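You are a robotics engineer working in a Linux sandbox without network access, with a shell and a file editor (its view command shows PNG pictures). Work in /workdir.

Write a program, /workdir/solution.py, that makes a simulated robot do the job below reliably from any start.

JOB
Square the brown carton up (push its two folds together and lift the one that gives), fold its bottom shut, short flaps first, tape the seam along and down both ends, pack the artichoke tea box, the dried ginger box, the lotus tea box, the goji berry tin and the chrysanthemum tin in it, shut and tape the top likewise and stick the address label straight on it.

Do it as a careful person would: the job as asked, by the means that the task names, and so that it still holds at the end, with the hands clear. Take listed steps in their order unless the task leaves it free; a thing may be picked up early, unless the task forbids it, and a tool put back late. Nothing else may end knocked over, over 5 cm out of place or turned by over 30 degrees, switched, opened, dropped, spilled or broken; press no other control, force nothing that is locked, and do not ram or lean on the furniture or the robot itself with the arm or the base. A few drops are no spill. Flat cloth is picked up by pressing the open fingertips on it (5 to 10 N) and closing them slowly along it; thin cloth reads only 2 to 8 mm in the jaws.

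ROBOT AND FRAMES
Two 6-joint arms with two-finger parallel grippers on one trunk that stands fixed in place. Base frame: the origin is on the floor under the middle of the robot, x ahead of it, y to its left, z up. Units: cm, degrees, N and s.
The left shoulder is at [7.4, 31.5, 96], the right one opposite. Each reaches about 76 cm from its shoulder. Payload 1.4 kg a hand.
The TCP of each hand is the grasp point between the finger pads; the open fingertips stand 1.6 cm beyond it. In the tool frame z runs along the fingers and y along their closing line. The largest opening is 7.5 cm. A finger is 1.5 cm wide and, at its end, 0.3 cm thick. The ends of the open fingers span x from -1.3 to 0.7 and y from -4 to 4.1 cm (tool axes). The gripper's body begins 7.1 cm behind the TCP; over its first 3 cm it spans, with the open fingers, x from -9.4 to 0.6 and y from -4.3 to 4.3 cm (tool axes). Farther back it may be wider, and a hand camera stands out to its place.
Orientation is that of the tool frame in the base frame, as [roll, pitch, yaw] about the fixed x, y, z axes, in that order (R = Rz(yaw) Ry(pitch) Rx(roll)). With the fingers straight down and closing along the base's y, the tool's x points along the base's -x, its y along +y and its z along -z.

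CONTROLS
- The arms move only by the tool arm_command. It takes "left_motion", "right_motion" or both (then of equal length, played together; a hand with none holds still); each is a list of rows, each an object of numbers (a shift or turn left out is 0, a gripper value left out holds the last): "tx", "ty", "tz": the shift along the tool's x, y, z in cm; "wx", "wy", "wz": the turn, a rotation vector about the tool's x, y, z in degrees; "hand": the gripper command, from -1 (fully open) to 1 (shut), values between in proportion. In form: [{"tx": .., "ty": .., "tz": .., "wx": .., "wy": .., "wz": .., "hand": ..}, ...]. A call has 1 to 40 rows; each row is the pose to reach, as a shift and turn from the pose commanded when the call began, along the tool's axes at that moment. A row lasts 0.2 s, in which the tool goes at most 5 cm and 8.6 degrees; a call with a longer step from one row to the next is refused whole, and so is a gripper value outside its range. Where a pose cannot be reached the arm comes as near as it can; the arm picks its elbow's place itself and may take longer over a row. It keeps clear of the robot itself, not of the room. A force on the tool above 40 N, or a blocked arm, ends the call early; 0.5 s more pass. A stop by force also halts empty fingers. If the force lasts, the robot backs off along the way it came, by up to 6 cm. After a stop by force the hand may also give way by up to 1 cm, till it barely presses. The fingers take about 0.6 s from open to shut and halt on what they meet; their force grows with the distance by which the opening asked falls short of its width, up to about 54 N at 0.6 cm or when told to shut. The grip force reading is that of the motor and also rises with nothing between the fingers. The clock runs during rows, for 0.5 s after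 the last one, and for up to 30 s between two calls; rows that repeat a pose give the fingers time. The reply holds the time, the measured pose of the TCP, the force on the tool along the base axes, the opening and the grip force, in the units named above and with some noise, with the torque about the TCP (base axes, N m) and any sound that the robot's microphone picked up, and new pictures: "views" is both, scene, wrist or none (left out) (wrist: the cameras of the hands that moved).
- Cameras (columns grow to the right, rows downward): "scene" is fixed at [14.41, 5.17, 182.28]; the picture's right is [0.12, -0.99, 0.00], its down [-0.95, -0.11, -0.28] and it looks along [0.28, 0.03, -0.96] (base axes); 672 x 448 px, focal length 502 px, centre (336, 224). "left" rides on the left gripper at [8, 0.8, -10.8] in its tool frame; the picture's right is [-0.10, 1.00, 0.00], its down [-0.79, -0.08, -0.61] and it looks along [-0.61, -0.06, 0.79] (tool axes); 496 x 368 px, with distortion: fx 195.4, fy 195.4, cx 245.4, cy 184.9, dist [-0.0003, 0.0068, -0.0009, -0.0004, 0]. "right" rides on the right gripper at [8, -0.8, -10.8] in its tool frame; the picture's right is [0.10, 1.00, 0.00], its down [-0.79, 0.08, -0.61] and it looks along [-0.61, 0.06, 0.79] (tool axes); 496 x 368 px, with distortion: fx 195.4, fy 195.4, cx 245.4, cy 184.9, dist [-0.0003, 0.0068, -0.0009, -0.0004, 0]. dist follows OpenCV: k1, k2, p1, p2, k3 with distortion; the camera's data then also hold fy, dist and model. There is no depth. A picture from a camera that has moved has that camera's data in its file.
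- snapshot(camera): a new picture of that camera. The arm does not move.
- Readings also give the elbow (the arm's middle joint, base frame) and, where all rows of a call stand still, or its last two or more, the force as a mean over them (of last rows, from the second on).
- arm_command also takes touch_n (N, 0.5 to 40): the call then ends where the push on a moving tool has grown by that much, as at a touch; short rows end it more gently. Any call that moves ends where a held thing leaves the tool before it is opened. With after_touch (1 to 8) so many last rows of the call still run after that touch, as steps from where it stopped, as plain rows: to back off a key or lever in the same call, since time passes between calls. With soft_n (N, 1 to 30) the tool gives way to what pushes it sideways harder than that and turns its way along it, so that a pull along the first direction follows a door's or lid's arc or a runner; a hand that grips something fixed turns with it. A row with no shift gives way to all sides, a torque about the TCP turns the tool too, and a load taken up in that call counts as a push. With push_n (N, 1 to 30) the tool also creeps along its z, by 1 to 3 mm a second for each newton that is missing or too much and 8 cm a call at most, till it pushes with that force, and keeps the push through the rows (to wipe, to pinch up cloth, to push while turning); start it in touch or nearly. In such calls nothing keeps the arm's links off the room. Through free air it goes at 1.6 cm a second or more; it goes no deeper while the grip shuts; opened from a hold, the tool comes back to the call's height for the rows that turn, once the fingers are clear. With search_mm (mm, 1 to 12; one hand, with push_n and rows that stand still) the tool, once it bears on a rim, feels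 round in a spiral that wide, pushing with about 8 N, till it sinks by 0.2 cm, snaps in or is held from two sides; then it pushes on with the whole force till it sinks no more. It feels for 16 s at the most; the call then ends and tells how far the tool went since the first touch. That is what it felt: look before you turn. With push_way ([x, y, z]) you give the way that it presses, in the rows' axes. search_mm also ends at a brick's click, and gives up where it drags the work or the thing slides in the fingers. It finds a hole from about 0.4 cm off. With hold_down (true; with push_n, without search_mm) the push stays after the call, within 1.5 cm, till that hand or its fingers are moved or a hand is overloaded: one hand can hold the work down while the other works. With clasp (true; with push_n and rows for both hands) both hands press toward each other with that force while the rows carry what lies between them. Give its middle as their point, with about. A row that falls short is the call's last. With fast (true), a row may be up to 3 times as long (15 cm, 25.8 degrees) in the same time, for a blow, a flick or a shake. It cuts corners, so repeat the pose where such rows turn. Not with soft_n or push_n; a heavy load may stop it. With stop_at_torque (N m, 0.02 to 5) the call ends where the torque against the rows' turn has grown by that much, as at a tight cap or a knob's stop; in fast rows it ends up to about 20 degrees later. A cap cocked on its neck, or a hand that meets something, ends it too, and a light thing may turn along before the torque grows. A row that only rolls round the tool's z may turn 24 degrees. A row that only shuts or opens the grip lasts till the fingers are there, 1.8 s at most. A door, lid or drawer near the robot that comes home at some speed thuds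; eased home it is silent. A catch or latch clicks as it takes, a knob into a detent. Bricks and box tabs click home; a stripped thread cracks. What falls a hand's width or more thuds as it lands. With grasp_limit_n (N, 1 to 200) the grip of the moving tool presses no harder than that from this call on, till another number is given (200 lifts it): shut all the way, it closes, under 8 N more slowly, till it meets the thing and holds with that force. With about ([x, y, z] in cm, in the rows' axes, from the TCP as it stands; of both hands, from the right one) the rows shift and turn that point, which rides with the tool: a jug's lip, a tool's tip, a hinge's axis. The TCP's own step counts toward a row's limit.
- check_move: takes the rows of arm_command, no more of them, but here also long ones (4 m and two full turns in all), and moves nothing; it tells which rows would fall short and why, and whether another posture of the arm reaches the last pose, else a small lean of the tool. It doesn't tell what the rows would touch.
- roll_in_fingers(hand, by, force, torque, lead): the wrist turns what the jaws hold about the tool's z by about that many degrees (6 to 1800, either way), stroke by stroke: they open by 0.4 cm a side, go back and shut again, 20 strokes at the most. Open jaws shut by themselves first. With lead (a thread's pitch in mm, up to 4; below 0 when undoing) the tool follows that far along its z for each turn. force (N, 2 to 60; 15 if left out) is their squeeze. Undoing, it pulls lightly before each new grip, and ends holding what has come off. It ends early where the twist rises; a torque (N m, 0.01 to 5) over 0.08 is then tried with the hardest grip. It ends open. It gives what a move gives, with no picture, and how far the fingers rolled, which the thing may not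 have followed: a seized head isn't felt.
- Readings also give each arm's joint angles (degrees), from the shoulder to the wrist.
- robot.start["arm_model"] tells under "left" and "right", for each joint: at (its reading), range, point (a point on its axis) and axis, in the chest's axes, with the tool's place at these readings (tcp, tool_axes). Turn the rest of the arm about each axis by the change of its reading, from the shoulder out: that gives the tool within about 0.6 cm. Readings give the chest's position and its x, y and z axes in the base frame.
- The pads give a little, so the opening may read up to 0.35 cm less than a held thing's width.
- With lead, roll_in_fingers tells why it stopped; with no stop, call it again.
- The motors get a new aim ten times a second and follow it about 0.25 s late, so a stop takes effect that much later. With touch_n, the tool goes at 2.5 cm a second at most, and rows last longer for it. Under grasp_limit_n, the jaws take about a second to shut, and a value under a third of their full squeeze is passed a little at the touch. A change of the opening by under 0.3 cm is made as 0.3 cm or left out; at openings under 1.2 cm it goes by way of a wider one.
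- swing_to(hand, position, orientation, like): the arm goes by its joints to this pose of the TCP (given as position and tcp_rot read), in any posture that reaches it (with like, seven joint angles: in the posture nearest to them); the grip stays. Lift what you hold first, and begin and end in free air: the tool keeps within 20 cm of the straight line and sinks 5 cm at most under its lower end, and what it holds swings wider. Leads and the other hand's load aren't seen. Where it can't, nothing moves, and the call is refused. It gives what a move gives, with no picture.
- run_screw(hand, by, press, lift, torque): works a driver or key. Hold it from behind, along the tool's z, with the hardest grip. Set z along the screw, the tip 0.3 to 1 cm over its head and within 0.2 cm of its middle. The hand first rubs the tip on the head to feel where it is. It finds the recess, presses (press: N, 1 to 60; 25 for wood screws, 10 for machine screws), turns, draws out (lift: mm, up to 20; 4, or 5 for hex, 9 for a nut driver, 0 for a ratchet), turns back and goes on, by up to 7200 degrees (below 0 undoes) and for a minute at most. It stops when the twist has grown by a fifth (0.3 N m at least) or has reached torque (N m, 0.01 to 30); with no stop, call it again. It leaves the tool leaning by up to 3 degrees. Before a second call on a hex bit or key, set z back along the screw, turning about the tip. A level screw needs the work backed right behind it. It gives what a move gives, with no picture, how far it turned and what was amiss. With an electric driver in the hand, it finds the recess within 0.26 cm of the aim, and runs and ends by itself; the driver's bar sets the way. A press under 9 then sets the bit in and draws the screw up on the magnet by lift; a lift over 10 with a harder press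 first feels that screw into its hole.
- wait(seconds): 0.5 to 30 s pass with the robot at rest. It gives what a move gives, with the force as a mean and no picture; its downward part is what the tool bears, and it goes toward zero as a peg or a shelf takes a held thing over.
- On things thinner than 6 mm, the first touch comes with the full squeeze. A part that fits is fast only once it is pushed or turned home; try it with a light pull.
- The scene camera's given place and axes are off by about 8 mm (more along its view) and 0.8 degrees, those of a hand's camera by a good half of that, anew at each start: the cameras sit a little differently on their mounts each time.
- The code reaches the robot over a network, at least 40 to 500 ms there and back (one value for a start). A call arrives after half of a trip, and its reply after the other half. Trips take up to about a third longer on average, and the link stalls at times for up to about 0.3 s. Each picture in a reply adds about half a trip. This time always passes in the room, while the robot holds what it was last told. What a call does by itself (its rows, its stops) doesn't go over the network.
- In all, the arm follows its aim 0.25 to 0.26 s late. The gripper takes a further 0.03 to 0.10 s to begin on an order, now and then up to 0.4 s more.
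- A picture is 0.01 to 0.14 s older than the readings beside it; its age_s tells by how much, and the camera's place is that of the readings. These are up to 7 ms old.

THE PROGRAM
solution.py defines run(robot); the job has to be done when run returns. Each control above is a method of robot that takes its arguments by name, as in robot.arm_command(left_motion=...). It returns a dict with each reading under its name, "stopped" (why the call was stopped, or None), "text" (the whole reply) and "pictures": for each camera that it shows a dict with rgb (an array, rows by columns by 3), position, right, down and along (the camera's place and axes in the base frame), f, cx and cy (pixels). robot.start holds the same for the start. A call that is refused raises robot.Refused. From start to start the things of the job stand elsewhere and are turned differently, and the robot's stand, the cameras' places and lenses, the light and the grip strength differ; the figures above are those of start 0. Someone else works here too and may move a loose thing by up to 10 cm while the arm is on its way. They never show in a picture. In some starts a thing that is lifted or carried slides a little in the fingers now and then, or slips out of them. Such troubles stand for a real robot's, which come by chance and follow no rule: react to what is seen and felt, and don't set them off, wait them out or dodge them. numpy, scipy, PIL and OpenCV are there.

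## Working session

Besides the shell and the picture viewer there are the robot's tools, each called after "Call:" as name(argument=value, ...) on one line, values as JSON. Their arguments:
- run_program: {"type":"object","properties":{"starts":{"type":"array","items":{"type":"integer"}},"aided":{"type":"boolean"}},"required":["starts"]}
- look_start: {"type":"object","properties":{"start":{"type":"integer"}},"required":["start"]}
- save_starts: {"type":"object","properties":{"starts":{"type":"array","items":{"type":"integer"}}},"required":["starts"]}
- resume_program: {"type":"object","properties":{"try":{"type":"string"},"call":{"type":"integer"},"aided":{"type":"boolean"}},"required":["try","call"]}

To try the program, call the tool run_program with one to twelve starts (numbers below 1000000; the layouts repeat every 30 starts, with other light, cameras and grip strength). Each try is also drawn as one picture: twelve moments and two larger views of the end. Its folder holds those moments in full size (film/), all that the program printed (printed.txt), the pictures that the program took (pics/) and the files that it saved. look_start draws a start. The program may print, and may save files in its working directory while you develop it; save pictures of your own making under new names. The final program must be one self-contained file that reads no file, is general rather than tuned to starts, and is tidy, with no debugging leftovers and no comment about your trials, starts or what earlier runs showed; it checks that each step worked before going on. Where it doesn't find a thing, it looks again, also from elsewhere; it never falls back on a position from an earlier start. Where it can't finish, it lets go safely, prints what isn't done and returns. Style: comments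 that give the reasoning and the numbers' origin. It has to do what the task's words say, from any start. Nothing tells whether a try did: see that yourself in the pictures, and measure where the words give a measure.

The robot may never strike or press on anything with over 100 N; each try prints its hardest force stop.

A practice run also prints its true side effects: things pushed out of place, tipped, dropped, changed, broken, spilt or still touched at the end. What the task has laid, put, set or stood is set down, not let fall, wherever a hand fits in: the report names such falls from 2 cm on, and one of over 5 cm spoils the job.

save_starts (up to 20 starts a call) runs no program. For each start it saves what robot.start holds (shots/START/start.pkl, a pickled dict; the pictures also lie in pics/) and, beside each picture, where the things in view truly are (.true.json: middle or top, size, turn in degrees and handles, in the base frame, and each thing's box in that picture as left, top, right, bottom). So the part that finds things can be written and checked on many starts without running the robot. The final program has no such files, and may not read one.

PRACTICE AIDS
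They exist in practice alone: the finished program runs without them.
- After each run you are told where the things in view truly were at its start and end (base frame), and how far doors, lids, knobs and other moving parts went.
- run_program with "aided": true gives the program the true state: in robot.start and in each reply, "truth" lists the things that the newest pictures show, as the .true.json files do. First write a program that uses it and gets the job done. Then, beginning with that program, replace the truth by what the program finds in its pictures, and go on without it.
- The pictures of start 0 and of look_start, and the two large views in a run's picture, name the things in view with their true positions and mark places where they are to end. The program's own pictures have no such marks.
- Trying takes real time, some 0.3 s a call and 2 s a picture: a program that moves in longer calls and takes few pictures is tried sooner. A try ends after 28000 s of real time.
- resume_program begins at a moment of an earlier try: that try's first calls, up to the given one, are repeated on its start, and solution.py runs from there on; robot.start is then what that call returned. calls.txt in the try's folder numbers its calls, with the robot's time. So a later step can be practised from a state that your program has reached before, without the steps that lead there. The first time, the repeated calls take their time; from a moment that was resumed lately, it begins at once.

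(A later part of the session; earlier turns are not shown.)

```bash
cd /workdir && sed -n 384,410p src/g_job.py; echo ...; sed -n 658,783p src/g_job.py
```

```text
    # ------------------------------------------------------------ turning the carton

    def ease_to_work(self, places, upright):
        """For all that is done to the standing carton."""
        carton = Carton(Pose(), lying=False, shear=90)
        carton.flaps['lower', 'near'] = 90 * upright
        rim, shut, gun = carton.rim, hand_balls(0), np.vstack([hand_balls(2.2), np.c_[GUN_GRIP.inv() @ GUN_BALLS[:, :3], GUN_BALLS[:, 3]]])
        edge = rim.inv() @ Pose(-(WIDE / 2 + CARD) * X)
        over, ahead = hanging(rim.p[2])
        stood = [edge @ lifting(90, 87, along, reach=rim.p[2]) + X for along in (4.5, 9.5)] + [edge @ lifting(over, 87, reach=rim.p[2]) + (ahead, 0, 3)]
        taping = [(gun_over(*station[:3]) @ GUN_GRIP).pushing(GUN_WEIGHT * Z) for station in (*TAPE_RIGHT[1:3], *TAPE_LEFT[2:4], TAPE_LEFT[6], TAPE_LEFT[-2])]
        hands = [('left', shut, [folding_short('left', 0, off=2), holding_short(9.5), holding_near(), rolling('left', 40), rolling('right', 0, 4)]),
                 ('right', shut, [folding_short('right', 0, off=2), rolling('near', 0, 4), rolling('near', 60), rolling('far', 0, 4), rolling('far', 60),
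                                  pressing('near'), pressing('far'), bracing('top', 3), bracing('left', 3)] + stood)]
        if upright:
            hands.append(('left', shut, [packing(slot, up) for slot in SLOTS['box'] + SLOTS['tin'] for up in (0, 5, OVER_FLAPS)]))
        else:
            hands += [(s, shut, [rim.inv() @ laying_down(Pose(), Pose())[0] @ clasping(s, off=2)]) for s in SIDES]
        swept = np.vstack([carton.points(), beads((-10.5, -11, 3), (-10.5, 11, 3), 0, 5), beads((10, -11, 10), (10, 11, 10), 0, 5)])  # as it swings
        corners = [(-8.5, -4, 0), (0, -12, 0), (8.5, -12, 0)]  # the nearest corner may stand over the table's edge
        with_gun = self.ease_at(places, [('left', gun, [rim @ p for p in taping])], swept, without=['tape gun', *(GOODS if upright else ())])
        others = self.ease_at(places, [(s, b, [rim @ p for p in poses]) for s, b, poses in hands], swept, corners)
        # At the right end the arms come near each other. The robot judges that by their aims, and wants 4.7 cm between these balls.
        bodies = [self.arms.chain[s].body(self.arms.chain[s].solve(self.arms.aims(s, [place @ rim @ pose for place in places])), balls)
                  for s, balls, pose in (('left', shut, taping[1]), ('right', shut, bracing('right', 0, 10)))]
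        return np.min([with_gun, others, gap_between(*bodies) - 4.7], axis=0)

...
            raise Trouble('the %s flap does not go down' % wall)
        return force

    # ------------------------------------------------------------ taping

    def way_to_gun(self):
        """If it lies close to something, the hand comes a little askew, which the gun follows as the fingers shut."""
        skews = np.array(list(itertools.product((0, -1, 1), repeat=3)))
        ways = [[Pose(GUN_GRIP.p + (0, 0.7 * aside, up), turn(14 * yaw * Z) @ turn(10 * lean * X) @ GUN_GRIP.R) for up in (9, 4.5, 0)]
                for aside, yaw, lean in skews]
        eases = self.ease_to_reach('tape gun', ways, 5)
        note('grasp gun', skews[np.argmax(np.minimum(eases, 0.8) - 0.05 * abs(skews) @ (1, 1, 3))], 'ease %.1f, %.1f' % (eases[0], eases.max()))  #D
        return ways[int(np.argmax(np.minimum(eases, 0.8) - 0.05 * abs(skews) @ (1, 1, 3)))]

    def take_gun(self):
        arms = self.arms
        self.reach_for('tape gun', 'left', 5, self.way_to_gun)
        if abs(arms.grip('left', 0, grasp_limit_n=200) - GRIPPED['tape gun']) > 0.5:
            arms.grip('left', 5)
            raise Trouble('the tape gun is not between the fingers')
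        self.hold('tape gun', 'left', GUN_GRIP, GUN_BALLS)
        arms.load['left'] = GUN_WEIGHT * Z, GUN_GRIP.inv() @ GUN_BALANCE
        self.eyes.doubt('left arm', (0, 0.7, 0.7, 0.7, 0.3, 0.3))  # the load bends the arm beyond what the motors feel
        arms.move(left=arms.goal['left'] + 9 * Z, speed=10)

    def with_gun(self, y, z, lean, onward=0, down=0):
        """The left hand's pose for a place of the roller, however the gun sits in the fingers."""
        gun = self.world.places['tape gun']
        return self.carton.rim @ (gun_over(y, z, lean) @ gun.inv()).pushing((0, onward, -down), gun.p)

    def gun_aloft(self, y, z, lean):
        return self.carton.rim @ aloft(self.carton.rim.inv() @ self.with_gun(y, z, lean))

    def roller(self):
        return self.carton.rim.inv() @ self.eyes.place('tape gun').p

    def bring_gun(self, opening=None, **goals):
        was = self.world.places['tape gun']
        self.approach(opening, **goals)
        self.check_held('tape gun')
        found = self.eyes.look_at_held('tape gun', was)
        show_look(self, 'tape gun')  #D
        far, round_ = (self.world.places['tape gun'] @ GUN_GRIP).gap(Pose())
        if not found or far > 3 or round_ > 15:
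            raise Trouble('the tape gun has slid in the fingers')

    def tape(self):
        """A short piece holds the flaps, so that the right hand can get out of the way of the whole strip."""
        if not self.flaps_held and not self.taped:
            self.fold_shut()
        if self.flaps_held or not self.check_tape():
            self.take_gun()
            if self.flaps_held:
                self.tack()
            self.lay_strip()
            self.put_back('tape gun')
            if not self.check_tape():
                raise Trouble('the tape does not cover the seam and both ends')

    def check_flaps(self):
        """The long flaps come up together, and the pictures may show it of only one."""
        self.taped = min(self.flap('near'), self.flap('far')) > 72
        self.carton.set_flaps(90, *OUT)
        if not self.taped:
            raise Trouble('the tape does not hold the flaps')

    def too_low(self):
        """By how much the roller is lower than the joints tell; for when it bears on the top."""
        return np.clip(self.roller()[2] - TOP, -1, 2)

    def tack(self):
        arms, gun = self.arms, self.with_gun
        self.bring_gun(left=self.gun_aloft(2, TOP + 4, 15))
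        arms.try_move(left=[gun(2, TOP + 3, 15), gun(2, TOP + 0.2, 15), gun(2, TOP + 0.5, 15, 0, 5)], speed=(8, 4, 4), rest=2)
        top = TOP + self.too_low()
        arms.try_move(left=[gun(9, top, 18, 1, 5), gun(9.4, top + 1, 18), gun(9.4, top + 13, 20), self.gun_aloft(9.4, TOP + 4, 20)],
                      speed=(4, 4, 8, 14))  # the tape tears on the blade once 12 cm hang free
        arms.move(right=[self.carton.rim @ pressing('far') + up * Z for up in (0, 5)], speed=5)
        self.flaps_held = False
        self.see(scan=['near', 'far'])
        self.check_flaps()

    def run_gun(self, stations, raised=0):
        poses = [self.with_gun(y, z + raised, lean, onward, down) for y, z, lean, onward, down, _ in stations]
        last = [self.gun_aloft(END - 2, TOP + 4, 25)] * (stations is TAPE_LEFT)
        return self.arms.try_move(left=poses + last, speed=[station[-1] for station in stations] + [16] * len(last))

    def brace(self, before, stretch):
        way = [bracing(before), bracing(before, 1.5)] if before else []
        way += [bracing(stretch, 1.2), bracing(stretch, -0.3), bracing(stretch, 0, 10)]
        self.arms.move(right=[self.carton.rim @ pose for pose in way], speed=7)

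    def lay_strip(self):
        """The first two stretches end with the roller on the top, which then bears the gun."""
        arms, before, raised = self.arms, None, 0
        self.bring_gun(dict(right=0), left=self.gun_aloft(-3, TOP + 4, 12), right=self.carton.rim @ bracing('right', 3))
        for stretch, stations in dict(right=TAPE_RIGHT, top=TAPE_TOP, left=TAPE_LEFT).items():
            self.brace(before, stretch)
            done, before = self.run_gun(stations, raised), stretch
            show(self, 'ran ' + stretch, f1(self.roller()))  #D
            self.check_held('tape gun')
            _, y, z = self.roller()
            if not done or z < TOP - 1.8 or y < stations[-1][0] - 1.2 and stretch != 'left':  # it may catch on a corner
                arms.try_move(left=[arms.pose('left') + 12 * Z, self.gun_aloft(0, TOP + 6, 20)], speed=10)  # tears the tape off
                raise Trouble('the roller has left its way')
            raised = self.too_low()
        arms.move(right=[self.carton.rim @ bracing('left', up) for up in (0, 3)], speed=8)

    def check_tape(self):
        """In turn each hand looks at its end wall; the scene camera sees the top past one or the other."""
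        top, tails = np.array([(x, y, CARD / 2) for x in (-0.8, 0.8) for y in range(-10, 11, 2)]), []
        seam = np.full(len(top), np.nan)
        for side in ('right', 'left'):
            wall, rim = OUT[side] * (LONG / 2 + CARD), self.carton.rim
            self.approach(SHUT, ['near', 'far'], **{**REST, side: self.viewpoint(side, rim @ (wall - 2 * Z), rim.R @ OUT[side])})
            self.check_flaps()
            rim = self.carton.rim
            aside, tail = rim.R @ (4.8 * X), wall + [(x, 0, -z) for x in (-0.6, 0.6) for z in (1, 2, 3)]
            seam = np.fmax(seam, self.eyes.tint(rim @ top, aside, Z))
            tails.append(self.eyes.tint(rim @ tail, aside, rim.R @ OUT[side]))
            note('  tail', side, digits(self.eyes.tint(rim @ (wall + [(0, 0, -z) for z in np.arange(0.5, 8, 0.5)]), aside, rim.R @ OUT[side])))  #D
        note('tape', *map(digits, (seam, *tails[::-1])))  #D
        return all((tint < 0.1).mean() < 0.15 for tint in (seam, *tails))  # tape gives 0.3, and half of that where it glares

    # ------------------------------------------------------------ packing
```

```bash
cd /workdir && cat src/b_arm.py src/c_move.py
```

```text
# ---------------------------------------------------------------- the arms' shape and reach

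JOINTS = [0, 1, 3, 4, 5, 6]  # the third of the seven readings belongs to no joint
SQUARE = vec(0, 0, 90, 0, 90, 0)  # the posture with the upper arm upright and the rest pointing ahead
WRIST = vec(-4.45, 0, -16.7)  # where the last two axes cross, in the tool frame (arm model)


def beads(a, b, radius, count):
    """Balls (x, y, z, radius) in a row."""
    return np.c_[np.linspace(a, b, count), np.full(count, radius)]


def hand_balls(opening):
    """The gripper in its tool frame: two wedge-shaped fingers, the body and the camera on its stalk."""
    balls = [beads((8, 0, -10.8), (9, 0, -12.2), 2, 2), beads((1, 0, -13), (6, 0, -13), 1, 3)]
    for s in (1, -1):
        y = s * opening / 2
        balls += [beads((-0.3, y, 1.1), (-0.3, y + s, -6), 0.8, 5), beads((-1.6, y, -0.8), (-7.6, y + s, -6), 0.8, 5),
                  beads((-8.2, 3.4 * s, -7.8), (-0.7, 3.3 * s, -8.3), 1.6, 4), [(-7.9, 3.4 * s, -7.6, 2.2)]]
    return np.vstack(balls)


class Chain:
    """Kinematics of one arm, from the robot's own arm model. Joint angles come in rows."""

    def __init__(self, start, side):
        model, chest = start['arm_model'][side], np.array(start['chest position'])
        self.zero = np.array(model['at'])[JOINTS]
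        self.low, self.high = np.array(model['range'])[JOINTS].T
        self.points = np.array(model['point'])[JOINTS] + chest
        self.axes = np.array([unit(model['axis'][j]) for j in JOINTS])
        self.tcp = Pose(np.array(model['tcp']) + chest, nearest_rotation(np.array(model['tool_axes']).T))
        self.points, self.axes, self.tcp, self.zero = *self.links(SQUARE), self.pose(SQUARE), SQUARE
        _, shoulder, elbow, bend, _, _ = self.points
        wrist = self.tcp @ WRIST
        self.upper, self.fore, self.stub = norm(elbow - shoulder), norm(bend - elbow), norm(wrist - bend)
        self.straight = math.degrees(math.asin((bend - elbow)[2] / self.fore))
        self.low[2] = self.straight + 10  # the elbow keeps some bend, so that it can still give
        # The links as the scene camera shows them, by the joint that each one follows.
        self.balls = {1: beads(shoulder + 9 * Z, elbow, 4.5, 4),
                      2: beads(elbow + [3, 0, 5], bend, 4, 6),
                      3: beads(wrist + 6 * Z, wrist, 3.6, 2),
                      4: beads(wrist + 3 * X, wrist + 6 * X, 3.4, 2)}

    def frames(self, Q):
        """For each joint, how its link has turned and shifted from the square posture."""
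        angles = np.radians(np.atleast_2d(Q) - self.zero)[:, :, None, None]
        R, t, frames = np.eye(3), np.zeros(3), []
        for j, (point, axis) in enumerate(zip(self.points, self.axes)):
            K = np.cross(np.eye(3), axis)
            own = np.eye(3) + np.sin(angles[:, j]) * K + (1 - np.cos(angles[:, j])) * (K @ K)
            t, R = t + (R @ (point - own @ point)[..., None])[..., 0], R @ own
            frames.append((R, t))
        return frames

    def links(self, q):
        frames = self.frames(q)
        return (np.array([R[0] @ point + t[0] for (R, t), point in zip(frames, self.points)]),
                np.array([R[0] @ axis for (R, _), axis in zip(frames, self.axes)]))

    def poses(self, Q):
        return [Pose(t, R) @ self.tcp for R, t in zip(*self.frames(Q)[-1])]

    def pose(self, q):
        return self.poses(q)[0]

    def solve(self, poses):
        """Joint angles for poses, elbow up. A pose too far away gets a straight elbow."""
        R, wrist = np.array([p.R for p in poses]), np.array([p @ WRIST for p in poses]) - self.points[0]
        base = np.arctan2(wrist[:, 1], wrist[:, 0])
        out = np.c_[np.cos(base), np.sin(base), 0 * base]
        along = R[:, :, 2]
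        pitch = np.arctan2(-along[:, 2], (along * out).sum(1))
        sway = np.arcsin(np.clip((along * np.cross(Z, out)).sum(1), -1, 1))
        under = -np.sin(pitch)[:, None] * out - np.cos(pitch)[:, None] * Z
        roll = np.arctan2((np.cross(R[:, :, 0], under) * along).sum(1), (R[:, :, 0] * under).sum(1))
        shoulder = self.points[1] - self.points[0]
        r = np.hypot(*wrist.T[:2]) - shoulder[0] - self.stub * np.cos(pitch)
        z = wrist[:, 2] - shoulder[2] + self.stub * np.sin(pitch)
        bend = np.arccos(np.clip((r * r + z * z - self.upper ** 2 - self.fore ** 2) / (2 * self.upper * self.fore), -1, 1))
        lean = np.arctan2(r, z) - np.arctan2(self.fore * np.sin(bend), self.upper + self.fore * np.cos(bend))
        elbow = bend + math.radians(self.straight)
        sense = np.sign(self.axes[0, 2])  # the two arms count these three joints as mirror images
        return np.degrees(np.c_[sense * base, lean, elbow, pitch - lean - elbow + np.pi / 2, np.pi / 2 - sense * sway, -sense * roll])

    def margin(self, Q):
        """Degrees left to the nearest joint limit."""
        return np.minimum(Q - self.low, self.high - Q).min(-1)

    def body(self, Q, hand):
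        """The arm's balls and those given in the tool frame, as (postures, balls, 4)."""
        frames = self.frames(Q)
        parts = [*self.balls.items(), (5, np.c_[self.tcp @ hand[:, :3], hand[:, 3]])]
        centres = np.concatenate([b[:, :3] @ frames[j][0].transpose(0, 2, 1) + frames[j][1][:, None] for j, b in parts], 1)
        radii = np.concatenate([b[:, 3] for _, b in parts])
        return np.dstack([centres, np.broadcast_to(radii, centres.shape[:2])])


class Block:
    """A box to keep clear of: its middle's pose and its size."""

    def __init__(self, pose, size):
        self.pose, self.half = pose, np.asarray(size, float) / 2

    def gap(self, balls):
        d = abs(self.pose.inv() @ balls[..., :3]) - self.half
        return (np.linalg.norm(np.maximum(d, 0), axis=-1) + np.minimum(d.max(-1), 0) - balls[..., 3]).min(-1)


def gap_between(a, b):
    """The least gap between two sets of balls, posture by posture."""
    squares = (a[..., :3] ** 2).sum(-1)[:, :, None] + (b[..., :3] ** 2).sum(-1)[:, None] - 2 * a[..., :3] @ b[..., :3].transpose(0, 2, 1)
    return (np.sqrt(np.maximum(squares, 0)) - a[:, :, None, 3] - b[:, None, :, 3]).min((1, 2))


# ---------------------------------------------------------------- moving the arms

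STIFFNESS = vec(80, 80, 80, 10, 10, 10)  # N m per radian, from how far the tool gives under a known force
ROW_S = 0.2
CLEAR, APART = 3, 7  # gaps kept on the way: to things, and between the arms (the robot itself halts at 5)


class Trouble(Exception):
    """A step has not worked."""


def other(side):
    return 'right' if side == 'left' else 'left'


class Arms:
    """Moves the arms to poses in the base frame. The joints are soft, so the pose sent (the
    aim) lies beyond the pose wanted (the goal) by what the push and the load will bend them."""

    def __init__(self, robot, obstacles):
        self.robot, self.obstacles, self.reply = robot, obstacles, robot.start
        self.chain = {s: Chain(robot.start, s) for s in SIDES}
        self.fault = {s: np.zeros(6) for s in SIDES}  # what the joints' readings are off by; the cameras find it
        self.read = {s: self.reading(s) for s in SIDES}
        self.goal, self.aim = dict(self.read), dict(self.read)
        self.adrift = set()  # arms whose aim the robot has changed on its own
        self.load = dict.fromkeys(SIDES)  # a weight as an upward force, and its point in the tool frame
        self.held = dict.fromkeys(SIDES, np.zeros((0, 4)))  # balls in the tool frame
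        self.dice = np.random.default_rng(0)

    def call(self, control, **args):
        try:
            self.reply = getattr(self.robot, control)(**args)
        except self.robot.Refused as refusal:
            raise Trouble('the robot has refused a move: %s' % refusal)
        self.read = {s: self.reading(s) for s in SIDES}
        trace(self, control, self.reply)  #D
        return self.reply

    def reading(self, side):
        angles = self.reply[side + '_tcp_rot']
        return Pose(self.reply[side + '_position'], Rotation.from_euler('xyz', angles, degrees=True).as_matrix())

    def pose(self, side):
        """Where the tool truly is."""
        chain, q = self.chain[side], np.array(self.reply[side + '_joint angles'])[JOINTS]
        read, true = chain.poses([q, q + self.fault[side]])
        return true @ read.inv() @ self.read[side]

    def tip(self, side):
        return self.pose(side) @ TIP

    def width(self, side):
        return self.reply[side + '_width']

    def hand(self, side):
        return np.vstack([hand_balls(self.width(side)), self.held[side]])

    def balls(self, side, pose):
        return self.chain[side].body(self.chain[side].solve([pose]), self.hand(side))

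    def aims(self, side, goals):
        chain, aims = self.chain[side], []
        for goal, q in zip(goals, chain.solve(goals)):
            now, bend = chain.pose(q), -self.fault[side]
            for force, at in filter(None, (goal.push, self.load[side])):
                points, axes = chain.links(q)
                bend = bend + np.degrees(np.cross(axes, (now @ at - points) / 100) @ force / STIFFNESS)
            aims.append(chain.pose(q + bend) @ now.inv() @ goal)
        return aims

    def move(self, **args):
        if not self.try_move(**args):
            raise Trouble('an arm was held up')

    def try_move(self, speed=20, spin=40, opening=None, late=False, rest=0, **args):
        """Straight lines through the poses given as left= and right= (cm/s and degrees/s, for all or for each), then so
        many rows of rest. The fingers take their opening at once, or late. Tells whether the arms went all the way."""
        goals = {s: args.pop(s) for s in SIDES if s in args}
        goals = {s: [g] if isinstance(g, Pose) else g for s, g in goals.items()}
        ways = {s: self.aims(s, g) for s, g in goals.items()}
        rows = {s: [self.aim[s]] for s in ways}
        for k, (pace, rate, _) in enumerate(np.broadcast(speed, spin, range(max(map(len, ways.values()))))):
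            legs = {s: (rows[s][-1], way[min(k, len(way) - 1)]) for s, way in ways.items()}
            far, round_ = np.max([a.gap(b) for a, b in legs.values()], axis=0)
            count = max(1, math.ceil(max(far / pace, round_ / rate) / ROW_S - 1e-6))
            for s, (a, b) in legs.items():
                rows[s] += [a.toward(b, (i + 1) / count) for i in range(count)]
        rows = {s: r[1:] + r[-1:] * rest for s, r in rows.items()}
        count = len(next(iter(rows.values())))
        for first in range(0, count, 40):
            part = {s: r[first:first + 40] for s, r in rows.items()}
            reply = self.call('arm_command', **{s + '_motion': [self.row(s, pose, None if late and k < count - 3 else opening)
                                                                for k, pose in enumerate(part[s], first)] for s in part}, **args)
            self.goal.update({s: goals[s][-1] for s in part})
            self.aim.update({s: part[s][-1] for s in part})
            if reply['stopped'] or 'out of reach' in reply['text']:
                for s in SIDES if reply['stopped'] else part:
                    self.lose_aim(s, part.get(s), reply)
                return False
        return True

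    def lose_aim(self, side, rows, reply):
        """After a stop the robot keeps both tools where they are; after a row out of reach, it aims about at that row."""
        short = re.search(r'out of reach[^\n]*?row (\d+)', reply['text'])
        self.goal[side] = self.pose(side)
        if short and not reply['stopped']:
            self.aim[side] = rows[min(max(int(short[1]) - 2, 0), len(rows) - 1)]
        else:
            self.aim[side], = self.aims(side, [self.goal[side]])
        self.adrift.add(side)

    def row(self, side, pose, opening):
        step = self.aim[side].inv() @ pose
        row = dict(zip(('tx', 'ty', 'tz', 'wx', 'wy', 'wz'), map(float, np.r_[step.p, turn_of(step.R)].round(4))))
        if opening and side in opening:
            row['hand'] = float(np.clip(1 - 2 * opening[side] / 7.5, -1, 1))
        return row

    def grip(self, side, opening, **args):
        """Under a force limit the fingers creep, so this waits till they are there or stand still."""
        for _ in range(5):
            before = self.width(side)
            self.try_move(**{side: self.goal[side]}, opening={side: opening}, rest=2, **args)
            if min(abs(self.width(side) - before) - 0.1, abs(self.width(side) - opening) - 0.5) < 0:
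                break
        return self.width(side)

    def wait(self, seconds):
        self.call('wait', seconds=seconds)

    def regain_aim(self, side):
        """Rows count from the robot's aim; swing_to sets that outright. Only in free air."""
        aim, = self.aims(side, [self.goal[side]])
        with contextlib.suppress(Trouble):
            if not self.call('swing_to', hand=side, position=aim.p.tolist(), like=self.reply[side + '_joint angles'],
                             orientation=Rotation.from_matrix(aim.R).as_euler('xyz', degrees=True).tolist())['stopped']:
                self.aim[side] = aim
                self.adrift.discard(side)
                return
        self.goal[side] = self.pose(side)
        self.aim[side], = self.aims(side, [self.goal[side]])

    def travel(self, opening=None, **goals):
        """Through free air to these poses, round whatever is in the way; both arms at once where they can.
        The fingers move only at the end, lest they shut on something in passing."""
        for _ in range(3):
            for side in sorted(self.adrift & set(goals)):
                self.regain_aim(side)
            blocks = self.obstacles()
            if len(goals) == 2 and self.together(goals, blocks, opening) or self.in_turn(goals, blocks, opening):
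                astray = {s for s in goals if self.pose(s).gap(goals[s])[0] > 2.5}  # they come to rest within 1.5 cm of a true aim
                note('ASTRAY', astray) if astray else DEV.update(rest=max(DEV.get('rest', 0), *[self.pose(s).gap(goals[s])[0] for s in goals]))  #D
                if not astray:
                    return
                self.adrift |= astray
            else:  # off what it has met, or in from the end of its reach
                met = self.reply['stopped']
                if met and 'left the tool' in met:
                    raise Trouble('a thing has slipped out of the fingers')
                for side in sorted(self.adrift & set(goals)):
                    pose = self.pose(side)
                    self.try_move(**{side: pose + (2 * Z if met else 4 * unit(self.chain[side].points[1] - pose.p))}, speed=8)
        raise Trouble('an arm cannot get where it has to go')

    def in_turn(self, goals, blocks, opening):
        order = sorted(goals, key=lambda s: -gap_between(self.balls(s, goals[s]), self.balls(other(s), self.goal[other(s)]))[0])
        return all(self.follow({s: self.route(s, goals[s], blocks, self.balls(other(s), self.goal[other(s)]))}, opening) for s in order)

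    def together(self, goals, blocks, opening):
        routes = {s: self.route(s, goals[s], blocks, None) for s in SIDES}
        count = max(rows[-1] for _, rows, _ in routes.values())
        left, right = (self.chain[s].body(resample(*routes[s][:2], count), self.hand(s)) for s in SIDES)
        gaps = gap_between(left, right)
        return gaps.min() > min(APART, gaps[0], gaps[-1]) - 0.5 and self.follow(routes, opening)

    def follow(self, routes, opening):
        count = max(rows[-1] for _, rows, _ in routes.values())
        ways = {s: self.chain[s].poses(resample(Q, rows, count))[1:-1] + [goal] for s, (Q, rows, goal) in routes.items()}
        return self.try_move(**ways, speed=24, spin=42, opening=opening, late=True)

    def route(self, side, goal, blocks, other_arm):
        """The way on which the joints turn evenly if that is free, else the best of many ways
        over two points in between. Gives postures, the rows it takes to get to each, and the goal."""
        chain, start = self.chain[side], self.goal[side]
        ends = chain.solve([start, goal])
        best = np.linspace(*ends, 4)
        cost, = self.shortfall(side, best[None], blocks, other_arm)
        for spread in (6, 10, 14, 5, 3):
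            if cost <= 0:
                break
            shifts = self.dice.normal(0, spread / 2, (40, 2, 3)) + [0, 0, 0.7 * spread]
            if spread > 5:
                bases = [start.toward(goal, share) for pair in self.dice.uniform(0, 0.35, (40, 2)) for share in (pair[0], 1 - pair[1])]
            else:
                bases, shifts = chain.poses(best[1:3]) * 40, shifts - [0, 0, 0.5 * spread]
            vias = chain.solve([base + shift for base, shift in zip(bases, shifts.reshape(-1, 3))])
            vias = np.clip(vias, chain.low + [4, 4, 10, 4, 4, 4], chain.high - 4).reshape(40, 2, 6)
            ways = np.concatenate([np.tile(ends[0], (40, 1, 1)), vias, np.tile(ends[1], (40, 1, 1))], 1)
            costs = self.shortfall(side, ways, blocks, other_arm)
            pick = np.argmin(costs + 1e-4 * np.linalg.norm(np.diff(ways, axis=1), axis=2).sum(1))
            if costs[pick] < cost:
                best, cost = ways[pick], costs[pick]
        if cost > 0: note('route', side, 'short by %.1f' % cost)  #D
        Q = np.vstack([np.linspace(a, b, 12, endpoint=False) for a, b in zip(best, best[1:])] + [ends[1:]])
        poses = chain.poses(Q)
        steps = [a.gap(b) for a, b in zip(poses, poses[1:])]
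        return Q, np.cumsum([0] + [max(far / 4.2, round_ / 7.6, 1e-6) for far, round_ in steps]), goal

    def shortfall(self, side, ways, blocks, other_arm):
        """By how much each way comes too near to anything. Near its ends it may be as near as they are."""
        shares = np.linspace(0, 1, 9, endpoint=False)[:, None]
        Q = (ways[:, :-1, None] * (1 - shares) + ways[:, 1:, None] * shares).reshape(len(ways), -1, 6)
        Q = np.concatenate([Q, ways[:, -1:]], 1)
        balls = self.chain[side].body(Q.reshape(-1, 6), self.hand(side))[:, 4:]
        gaps = [block.gap(balls) - CLEAR for block in blocks]
        if other_arm is not None:
            gaps.append(gap_between(balls, other_arm) - APART)
        gaps = np.reshape(gaps, (-1, *Q.shape[:2]))
        places = balls[:, :, :3].mean(1).reshape(*Q.shape[:2], 3)
        wanted = np.minimum(0, np.minimum(*(gaps[..., k, None] + 0.1 * np.linalg.norm(places - places[:, k, None], axis=2) for k in (0, -1))))
        return np.maximum(wanted - 0.4 - gaps, 0).max((0, 2))

    def ease(self, side, poses, blocks, hand):
        """How comfortable poses are: the gap to things in cm, or less if a joint is near its end (8 degrees count 1 cm)."""
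        chain = self.chain[side]
        Q = chain.solve(poses)
        balls = chain.body(Q, hand)[:, 4:]
        return np.min([chain.margin(Q) / 8] + [block.gap(balls) for block in blocks], axis=0)


def resample(Q, rows, count):
    at = np.linspace(0, rows[-1], max(2, math.ceil(count) + 1))
    return np.column_stack([np.interp(at, rows, q) for q in Q.T])
```

```bash
cd /workdir && cat tmp/e1.py tmp/k3.py tmp/k4.py src/z_dev.py; cut -c1-200 tmp/r.py | tail -12; cat src/e_truth.py
```

```text
_run_gun = Job.run_gun
def run_gun(self, stations, raised=0):
    if stations is not TAPE_LEFT:
        r = _run_gun(self, stations, raised); note(DEV['n'], 'st', true_roller(self), 'raised %.1f' % raised); return r
    for ks in ((0,1,2,3),(4,),(5,6),(7,8)):
        S = [stations[k] for k in ks]
        ok = self.arms.try_move(left=[self.with_gun(y, z + raised, lean, onward, down) for y, z, lean, onward, down, speed in S], speed=[s[-1] for s in S])
        note(DEV['n'], 'st%d' % ks[-1], f1(S[-1][:3]), true_roller(self), ok, 'raised %.1f' % raised)
    return self.arms.try_move(left=self.gun_aloft(END - 2, TOP + 4, 25), speed=16)
Job.run_gun = run_gun
ATTEMPTS = 1
exec(open('/workdir/tmp/sol.py').read())
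def gun(t):
    d=unit(vec(*t['centre'])-t['handles'][0]); own=unit(vec(9.4,1.8,0))
    h=unit(np.cross(d,Z)); v=np.cross(h,d); best=[]
    for a in np.arange(0,360,.25):
        z=h*cos(a)+v*sin(a); best.append((abs(math.degrees(math.acos(np.clip(z[2],-1,1)))-t['tilt'])+(z[0]>0)*99,a))
    a=min(best)[1]; z=h*cos(a)+v*sin(a)
    R=np.column_stack([d,np.cross(z,d),z])@np.column_stack([own,np.cross(Z,own),Z]).T
    return Pose(vec(*t['centre'])+R@vec(14.1,-4.9,0),R)
for run in sys.argv[1:]:
    T={}; out=[]; print(run)
    for d in dat(run):
        if 'r' not in d: continue
        T.update({t['name'].replace('brown carton ',''):t for t in d['r'].get('truth',[])})
        if d['control']!='arm_command' or 'red tape gun' not in T: continue
        k='top' if T['brown carton']['centre'][2]<82 else 'bottom'
        try: f,b=(vec(*T[n+' %s flap'%k]['centre']) for n in ('front','back'))
        except KeyError: continue
        yaw=T['brown carton']['yaw']+90; rim=Pose((f+b)/2-0.0*Z,turn(yaw*Z))
        g=rim.inv()@gun(T['red tape gun']); x,y,z=g.p
        s=''.join(w.strip()[0] for e in d['extra'] if 'heard' in e for w in e.split('heard:')[1].split(',')) or '-'
        if y>7 and abs(z-1.4)<.45 and y<11.5: top=(x,y); out=[]
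        elif 12<y<13.2 and z<0: out.append('%s(%.1f %.1f %.1f y%.1f)'%(s,x,y,z,wrap(heading(g.R[:,0])+90)))
        elif out: print(d['n'],'top(%.1f %.1f)'%top,out[0],''.join(o.split('(')[0] for o in out[1:-1]),out[-1]); out=[]
exec(open('/workdir/tmp/sol.py').read())
def gun(t):
    d=unit(vec(*t['centre'])-t['handles'][0]); own=unit(vec(9.4,1.8,0))
    h=unit(np.cross(d,Z)); v=np.cross(h,d); best=[]
    for a in np.arange(0,360,.25):
        z=h*cos(a)+v*sin(a); best.append((abs(math.degrees(math.acos(np.clip(z[2],-1,1)))-t['tilt'])+(z[0]>0)*99,a))
    a=min(best)[1]; z=h*cos(a)+v*sin(a)
    R=np.column_stack([d,np.cross(z,d),z])@np.column_stack([own,np.cross(Z,own),Z]).T
    return Pose(vec(*t['centre'])+R@vec(14.1,-4.9,0),R)

import re
for run in sys.argv[1:]:
    T={}; out=[]
    L=open('/workdir/runs/%s/log.txt'%run).read()
    bel={int(m[1]):(m[2],float(m[3])) for m in re.finditer(r'(?m)^(\d+) ran (right|top) .*\((\S+) \S+ \S+\)$',L)}
    for d in dat(run):
        if 'r' not in d: continue
        T.update({t['name'].replace('brown carton ',''):t for t in d['r'].get('truth',[])})
        if d['n'] not in bel: continue
        k='top' if T['brown carton']['centre'][2]<82 else 'bottom'
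        try: f,b=(vec(*T[n+' %s flap'%k]['centre']) for n in ('front','back'))
        except KeyError: continue
        rim=Pose((f+b)/2,turn((T['brown carton']['yaw']+90)*Z)); g=rim.inv()@gun(T['red tape gun'])
        out.append('%s%s %4.1f(%4.1f)'%(k[0],bel[d['n']][0][0],g.p[0],bel[d['n']][1]))
    print(run[1:3],run[9:].rjust(3),'  '.join(out))


def pack_state(job):
    a, w, e = job.arms, job.world, job.eyes
    def plain(v):
        if isinstance(v, Pose): return ('Pose', v.p, v.R, v.push)
        if isinstance(v, Carton): return ('Carton', {k: plain(x) for k, x in vars(v).items()})
        if isinstance(v, dict): return {k: plain(x) for k, x in v.items()}
        if isinstance(v, list): return [plain(x) for x in v]
        return v
    d = dict(T=DEV['T'], model={k: DEV['start'][k] for k in ('arm_model', 'chest position')},
             arms={k: getattr(a, k) for k in ('aim', 'goal', 'fault', 'adrift', 'load', 'held', 'read', 'reply')}, world=vars(w),
             eyes={k: getattr(e, k) for k in ('casts', 'mount', 'skew', 'slots', 'cov', 'postures')},
             job={k: v for k, v in vars(job).items() if k not in ('arms', 'world', 'eyes')})
    d['arms']['reply'] = {k: v for k, v in a.reply.items() if k not in ('pictures', 'truth')}
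    return dict(n=DEV['n'], blob=base64.b64encode(zlib.compress(pickle.dumps(plain(d)))).decode())
def open_state(s):
    def rich(v):
        if isinstance(v, tuple) and v and isinstance(v[0], str) and v[0] == 'Pose': p = Pose(v[1], v[2]); p.push = v[3]; return p
        if isinstance(v, tuple) and v and isinstance(v[0], str) and v[0] == 'Carton': c = Carton(None); vars(c).update(rich(v[1])); return c
        if isinstance(v, dict): return {k: rich(x) for k, x in v.items()}
        if isinstance(v, list): return [rich(x) for x in v]
        return v
    return dict(rich(pickle.loads(zlib.decompress(base64.b64decode(s['blob'])))), n=s['n'])
class Resumed:
    def __init__(s, robot, d): s._r = robot; s.start = dict(d['arms']['reply'], **d['model'])
    def __getattr__(s, k): return getattr(s._r, k)
def resumed_job(robot, d):
    robot = Resumed(robot, d); init = Eyes.__init__
    Eyes.__init__ = lambda s, robot, arms, world: vars(s).update(robot=robot, arms=arms, world=world, views=[], seen={}, left_out=set())
    job = Job(robot); Eyes.__init__ = init
    for k in ('arms', 'world', 'eyes'): vars(getattr(job, k)).update(d[k])
    vars(job).update(d['job']); DEV.update(n=d['n'], T=d['T'], start=robot.start)
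    return job
def run(robot):
    R = min(RESUME, key=lambda r: abs(r['clock'] - robot.start['clock']) + norm(vec(*r['right']) - robot.start['right_position'])) if robot.start['clock'] > 1 else None
    if R: job = resumed_job(robot, open_state(R['state'])); note('resumed', R['run'], 'clock %.1f, was %.1f' % (robot.start['clock'], R['clock']))
    else: DEV['start'] = robot.start; job = Job(robot)
    if fake(robot): robot.job = job
    t0 = time.process_time()
    try:
        for k, (name, step) in enumerate(job.steps()):
            if R and k < R['step']: continue
            if k >= globals().get('STOP', 99): break
            job.arms.wait(0.5); r = job.arms.reply
            dump(step=k, name=name, clock=r['clock'], right=r['right_position'], state=pack_state(job))
            note('== %d %s: call %d, clock %.0f, cpu %.1f' % (k, name, DEV['n'], r['clock'], time.process_time() - t0)); job.attempt(step)
        job.arms.wait(0.5); r = job.arms.reply
        dump(step=k if k >= globals().get('STOP', 99) else k + 1, name='end', clock=r['clock'], right=r['right_position'], state=pack_state(job))
        note('== end: call %d, clock %.0f, cpu %.1f' % (DEV['n'], job.arms.reply['clock'], time.process_time() - t0), 'rest %.1f' % DEV.get('rest', 0))
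    except Trouble as e:
        note('GAVE UP', e, 'clock %.0f' % job.arms.reply['clock'])
        if fake(robot): raise
        job.give_up()
    except Exception:
        import traceback; note(traceback.format_exc()[-1500:])
        if fake(robot): raise

RESUME = json.loads('[{"step": 4, "name": "taping the bottom", "clock": 247.5, "right": [40.95, -7.39, 94.03], "state": {"n": 128, "blob": "eJzsfXk4lc0bsC0hRKGSrbKH7Nkyxy5kX7Mvx74eu+xZc9JC2qRNKpVKJVRG


# ---------------- development layer: logs against the truth, resume ----------------
import json, time, os, pickle, base64, zlib, builtins
np.set_printoptions(suppress=True, linewidth=200)
_LOG = open('log.txt', 'w'); _DAT = open('dat.jsonl', 'w')
DEV = dict(n=0, T={}, new={}, pic=0, second='')
def note(*a):
    _LOG.write(' '.join(map(str, a)) + '\n'); _LOG.flush()
def digits(vs): return ''.join('?' if v != v else '%d' % np.clip(v * 30, 0, 9) for v in vs)
def f1(v): return '(' + ' '.join('%.1f' % x for x in v) + ')'
def dump(**kw):
    _DAT.write(json.dumps(kw, default=lambda a: a.tolist()) + '\n'); _DAT.flush()
def trace(arms, control, r):
    DEV['n'] += 1
    if r.get('clock', 0) > globals().get('LIMIT', 1500): raise RuntimeError('out of time')
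    new = {t['name'].replace('brown carton ', ''): t for t in r.get('truth', [])}
    DEV['new'] = dict(DEV['new'] if control == 'snapshot' else {}, **new); DEV['T'].update(new)
    extra = [l[:260] for l in r['text'].split('\n') if l and not l.startswith(('left_', 'right_', 'chest', 'clock', 'left joints', 'right joints', 'stopped')) and 'stops so far' not in l]
    if control != 'snapshot' and (extra or r['stopped']): note('   >>', DEV['n'], (r['stopped'] or '')[:200], *extra)
    dump(n=DEV['n'], control=control, extra=extra, r={k: v for k, v in r.items() if k not in ('pictures', 'text', 'arm_model')})
def flaps():
    return ' '.join('%s=%.0f' % (''.join(w[0] for w in n.split()), t['now']) for n, t in DEV['T'].items() if 'now' in t and (n == 'back wall' and abs(t['now'] - 90) > 4 or 'flap' in n and abs(t['now']) > 5 and abs(t['now'] - 90) > 1.5))
def carton_truth(c):
    T = DEV['T']; t = T['brown carton']; c = c.copy(); second = c.flaps['lower', 'near'] > 45
    yaw = yaw_of(c.place) + wrap(t['yaw'] + 90 - yaw_of(c.place), 180); R = turn(yaw * Z)
    for n in ('left wall', 'right wall', 'back wall'):
        if n in DEV['new'] or n in T and n == 'back wall': c.shear = 180 - T[n]['now'] if n == 'back wall' else T[n]['now']; break
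    if second: c.shear = 90
    p = vec(*t['centre']) + R @ (-7.5 * cos(c.shear) * Y + (0 if c.lying else (-1 if second else 1) * (7.5 * sin(c.shear) + .175)) * X)
    c.place = spot(*p[:2], yaw)
    for wall, n in dict(left='left', right='right', near='back' if second else 'front', far='front' if second else 'back').items():
        k = '%s %s flap' % (n, 'top' if second else 'bottom')
        if k in T: c.flaps['upper', wall] = T[k]['now']
    return c
def thing_truth(name):
    t = DEV['T'].get({'tape gun': 'red tape gun'}.get(name, name))
    return t and Pose(t['centre'], turn(t['yaw'] * Z)) @ {'tape gun': Pose([14.1, -4.9, 0]), 'address label': Pose(R=turn(90 * Z))}.get(name, Pose())
def off_truth(k):
    if 'brown carton' not in DEV['T']: return ''
    t = carton_truth(k).place
    return 'D%s t%.0f' % (f1([*(k.place.inv() @ t.p)[:2], wrap(yaw_of(t) - yaw_of(k.place))]), DEV['T']['brown carton']['tilt'])
def show(job, tag, *more):
    a, o = job.arms, '%d %s' % (DEV['n'], tag)
    for h in SIDES:
        e = a.tip(h) - a.goal[h] @ TIP
        if a.goal[h].gap(REST[h])[0] > 1: o += ' |%s%s' % (h[0], f1(job.carton.place.R.T @ e)) + (' w%.2f' % a.width(h) if .1 < a.width(h) < 7.3 else '')
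    o += ' ' + off_truth(job.carton)
    for m in more:
        if m in DEV['T']: t = DEV['T'][m]; o += ' %s y%.0f t%.0f' % (f1(job.carton.place.inv() @ vec(*t['centre'])), wrap(t['yaw'] - yaw_of(job.carton.place) - 90, 180), t['tilt'])
    note(o, flaps(), *[m for m in more if m not in DEV['T']])
def show_look(job, name):
    e, c = job.eyes, job.carton; o = '%d  see %s q%.2f/%d %s' % (DEV['n'], name[:6], e.quality(name), e.seen.get(name, (0, 0))[1], DEV['second'] if DEV['second'][-1:] != '2' else '')
    if name == 'carton':
        o += ' %s sh%.0f f%s %s %s' % (f1([*c.place.p[:2], yaw_of(c.place)]), c.shear, str([round(c.flaps['upper', w]) for w in OUT]).replace(', ', ','), off_truth(c), flaps())
    elif name in job.world.holder: g = job.world.places[name] @ GUN_GRIP; o += ' slid' + f1([*g.p, *turn_of(g.R)])
    else:
        p, t = e.place(name), thing_truth(name); o += ' ' + f1([*p.p, yaw_of(p)]) + (' D' + f1([*(t.p - p.p), wrap(yaw_of(t) - yaw_of(p), 180) * (name not in TINS)]) if t else '')
    note(o)
def film(job, *cams, always=False):
    if not always and not globals().get('FILM'): return
    for c in cams or ['scene']:
        trace(job.arms, 'snapshot', job.arms.robot.snapshot(camera=c)); dump(pic=c, n=DEV['n'], tag='film', expect=expected(job.world))
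def expected(w):
    w = w.carton; return w and dict(p=w.place.p, yaw=yaw_of(w.place), lying=w.lying, shear=w.shear, flaps=list(w.flaps.values()))
def fake(robot): return hasattr(type(robot), 'FAKE')
def true_roller(job):
    """the true roller in the true rim's axes, the gun's lean and its tilt"""
    t = DEV['T'].get('red tape gun')
    if not t or 'brown carton' not in DEV['T']: return ''
    rim = carton_truth(job.carton).rim; c, h = rim.inv() @ vec(*t['centre']), rim.inv() @ vec(*t['handles'][0]); d = h - c
    own = vec(-9.4, -1.8); lean = math.degrees(math.atan2(d[1], d[2])) - math.degrees(math.atan2(1.8, 9.4))
    r = c + gun_over(0, 0, lean).R @ vec(14.1, -4.9, 0)
    g = job.carton.rim.inv() @ job.eyes.place('tape gun')
    return 'bel%s %.0f true%s %.0f t%.0f' % (f1(g.p), math.degrees(math.atan2(-g.R[1, 0], -g.R[2, 0])), f1(r), lean, t['tilt'])
```

```bash
cd /workdir && cat tmp/e5.py; ls runs | tail -22 | tr '\n' ' '; for r in 050_start104 052_start104; do [ -d runs/$r ] && grep -E "st[0-9]|pass|TROUBLE|tape " runs/$r/log.txt | cut -c1-150 | head -40; done
```

```text
def heard(self):
    m = re.search(r'heard: ([^\n]*)', self.arms.reply['text']); return ''.join(w.strip()[0] for w in m[1].split(',')) if m else '-'
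def follow_carton(self):
    t = carton_truth(self.carton).place
    if 'ref' not in DEV: DEV['ref'] = t.inv() @ self.carton.place
    self.carton.place = t @ DEV['ref']
def posed(self, y, z, lean, onward, down, x=0, yaw=0):
    gun = self.world.places['tape gun']; g = gun_over(y, z, lean)
    return self.carton.rim @ (Pose(g.p + x * X, turn(yaw * Z) @ g.R) @ gun.inv()).pushing((0, onward, -down), gun.p)
def group(self, S, raised):
    ok = self.arms.try_move(left=[posed(self, s[0], s[1] + raised, *s[2:5], *s[6:]) for s in S], speed=[s[5] for s in S])
    return '%s%s %s' % (heard(self), '' if ok else ' STOP', true_roller(self).split('true')[1].split(' t')[0])
def wall(first=-1.6, x=0, yaw=0, push=6.5, two=0):
    return [[(9, TOP, 68, 0, 5, 8), (10, TOP, 78, 0, 0, 8), (END + 1.2, TOP, 90, 0, 0, 8, x, yaw), (END + 1.2, first, 93, 0, 0, 8, x, yaw)],
            [(END - 0.2, first, 93, 0, 0, 4, x, yaw)] * two + [(END, first, 93, -push, 0, 5, x, yaw)], [(END, -3.2, 93, -push, 1.5, 4, x, yaw)],
            [(END, -5.1, 92, -push, 1.5, 4, x, yaw), (END, -5.3, 92, -push, 1.5, 0.5, x, yaw)], [(END + 2, -4.8, 90, 0, 0, 8, x, yaw), (END + 2, 8, 50, 0, 0, 16)]]
PASSES = [(str(k), wall(**k)) for k in (dict(), dict(two=1), dict(two=1, yaw=-4), dict(two=1, yaw=5), dict(two=1, push=9))] * 3
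def lay_strip(self):
    arms = self.arms
    self.bring_gun(dict(right=0), left=self.gun_aloft(4, TOP + 4, 30), right=self.carton.rim @ bracing('right', 3))
    self.brace(None, 'left')
    follow_carton(self); raised = 0
    for k, (name, G) in enumerate(PASSES):
        if k and k % 2 == 0: self.bring_gun(left=self.gun_aloft(4, TOP + 4, 30))
        follow_carton(self)
        out = [group(self, [(4, TOP + 3, 32, 0, 0, 14), (4, TOP, 32, 0, 6, 5), (8, TOP, 52, 0.5, 6, 8)], 0)[:3]]
        raised = self.too_low()
        for S in G:
            o = group(self, S, raised); T = DEV['T']
            out.append(o + ' y%.0f' % (T['red tape gun']['yaw'] - T['brown carton']['yaw']) if S is G[1] or S is G[3] else o.split()[0])
        arms.try_move(left=self.gun_aloft(4, TOP + 4, 30), speed=16)
        note('--', DEV['n'], name, '|', ' | '.join(out), '|', heard(self), T['brown carton']['centre'][:2], T['brown carton']['yaw'], T.get('brown carton back wall', {}).get('now'))
    raise RuntimeError('done')
Job.lay_strip = lay_strip
ATTEMPTS = 3
039_start105 039_start108 039_start109 039_start110 039_start91 039_start92 039_start93 039_start97 039_start98 040_start104 041_start92 042_start104 043_start104 044_start92 045_start98 046_start104 047_start104 048_start98 049_start98 050_start98 051_start104 052_start104 132  see tape g q0.94/212  (34.8 19.2 76.9 -91.4) D(-0.4 0.7 0.0 1.4)
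133 round |l(0.1 0.1 0.3) w4.98 |r(0.2 0.3 0.4) w3.19 D(-0.5 1.0 2.5) t90  tape gun
135  see tape g q0.87/175  (34.7 19.2 76.9 -91.6) D(-0.3 0.7 0.0 1.6)
142  see tape g q0.77/133  slid(0.1 -0.1 0.3 -0.1 -0.1 0.2)
152  see tape g q0.80/155  slid(0.1 -0.0 0.3 -0.2 -0.3 0.2)
171  see tape g q0.80/154  slid(1.1 -0.0 0.5 -0.6 -6.7 0.6)
190  see tape g q0.81/157  slid(1.1 -0.0 0.5 -0.7 -6.9 0.7)
208  see tape g q0.84/158  slid(1.1 -0.0 0.4 -0.7 -7.2 0.6)
226  see tape g q0.83/157  slid(1.0 -0.0 0.4 -0.8 -7.1 0.8)
244  see tape g q0.83/157  slid(1.0 -0.0 0.3 -0.9 -7.3 0.9)
262  see tape g q0.82/158  slid(1.0 -0.0 0.3 -0.9 -7.4 0.9)
280  see tape g q0.83/160  slid(1.0 -0.0 0.3 -0.9 -7.4 0.8)
```

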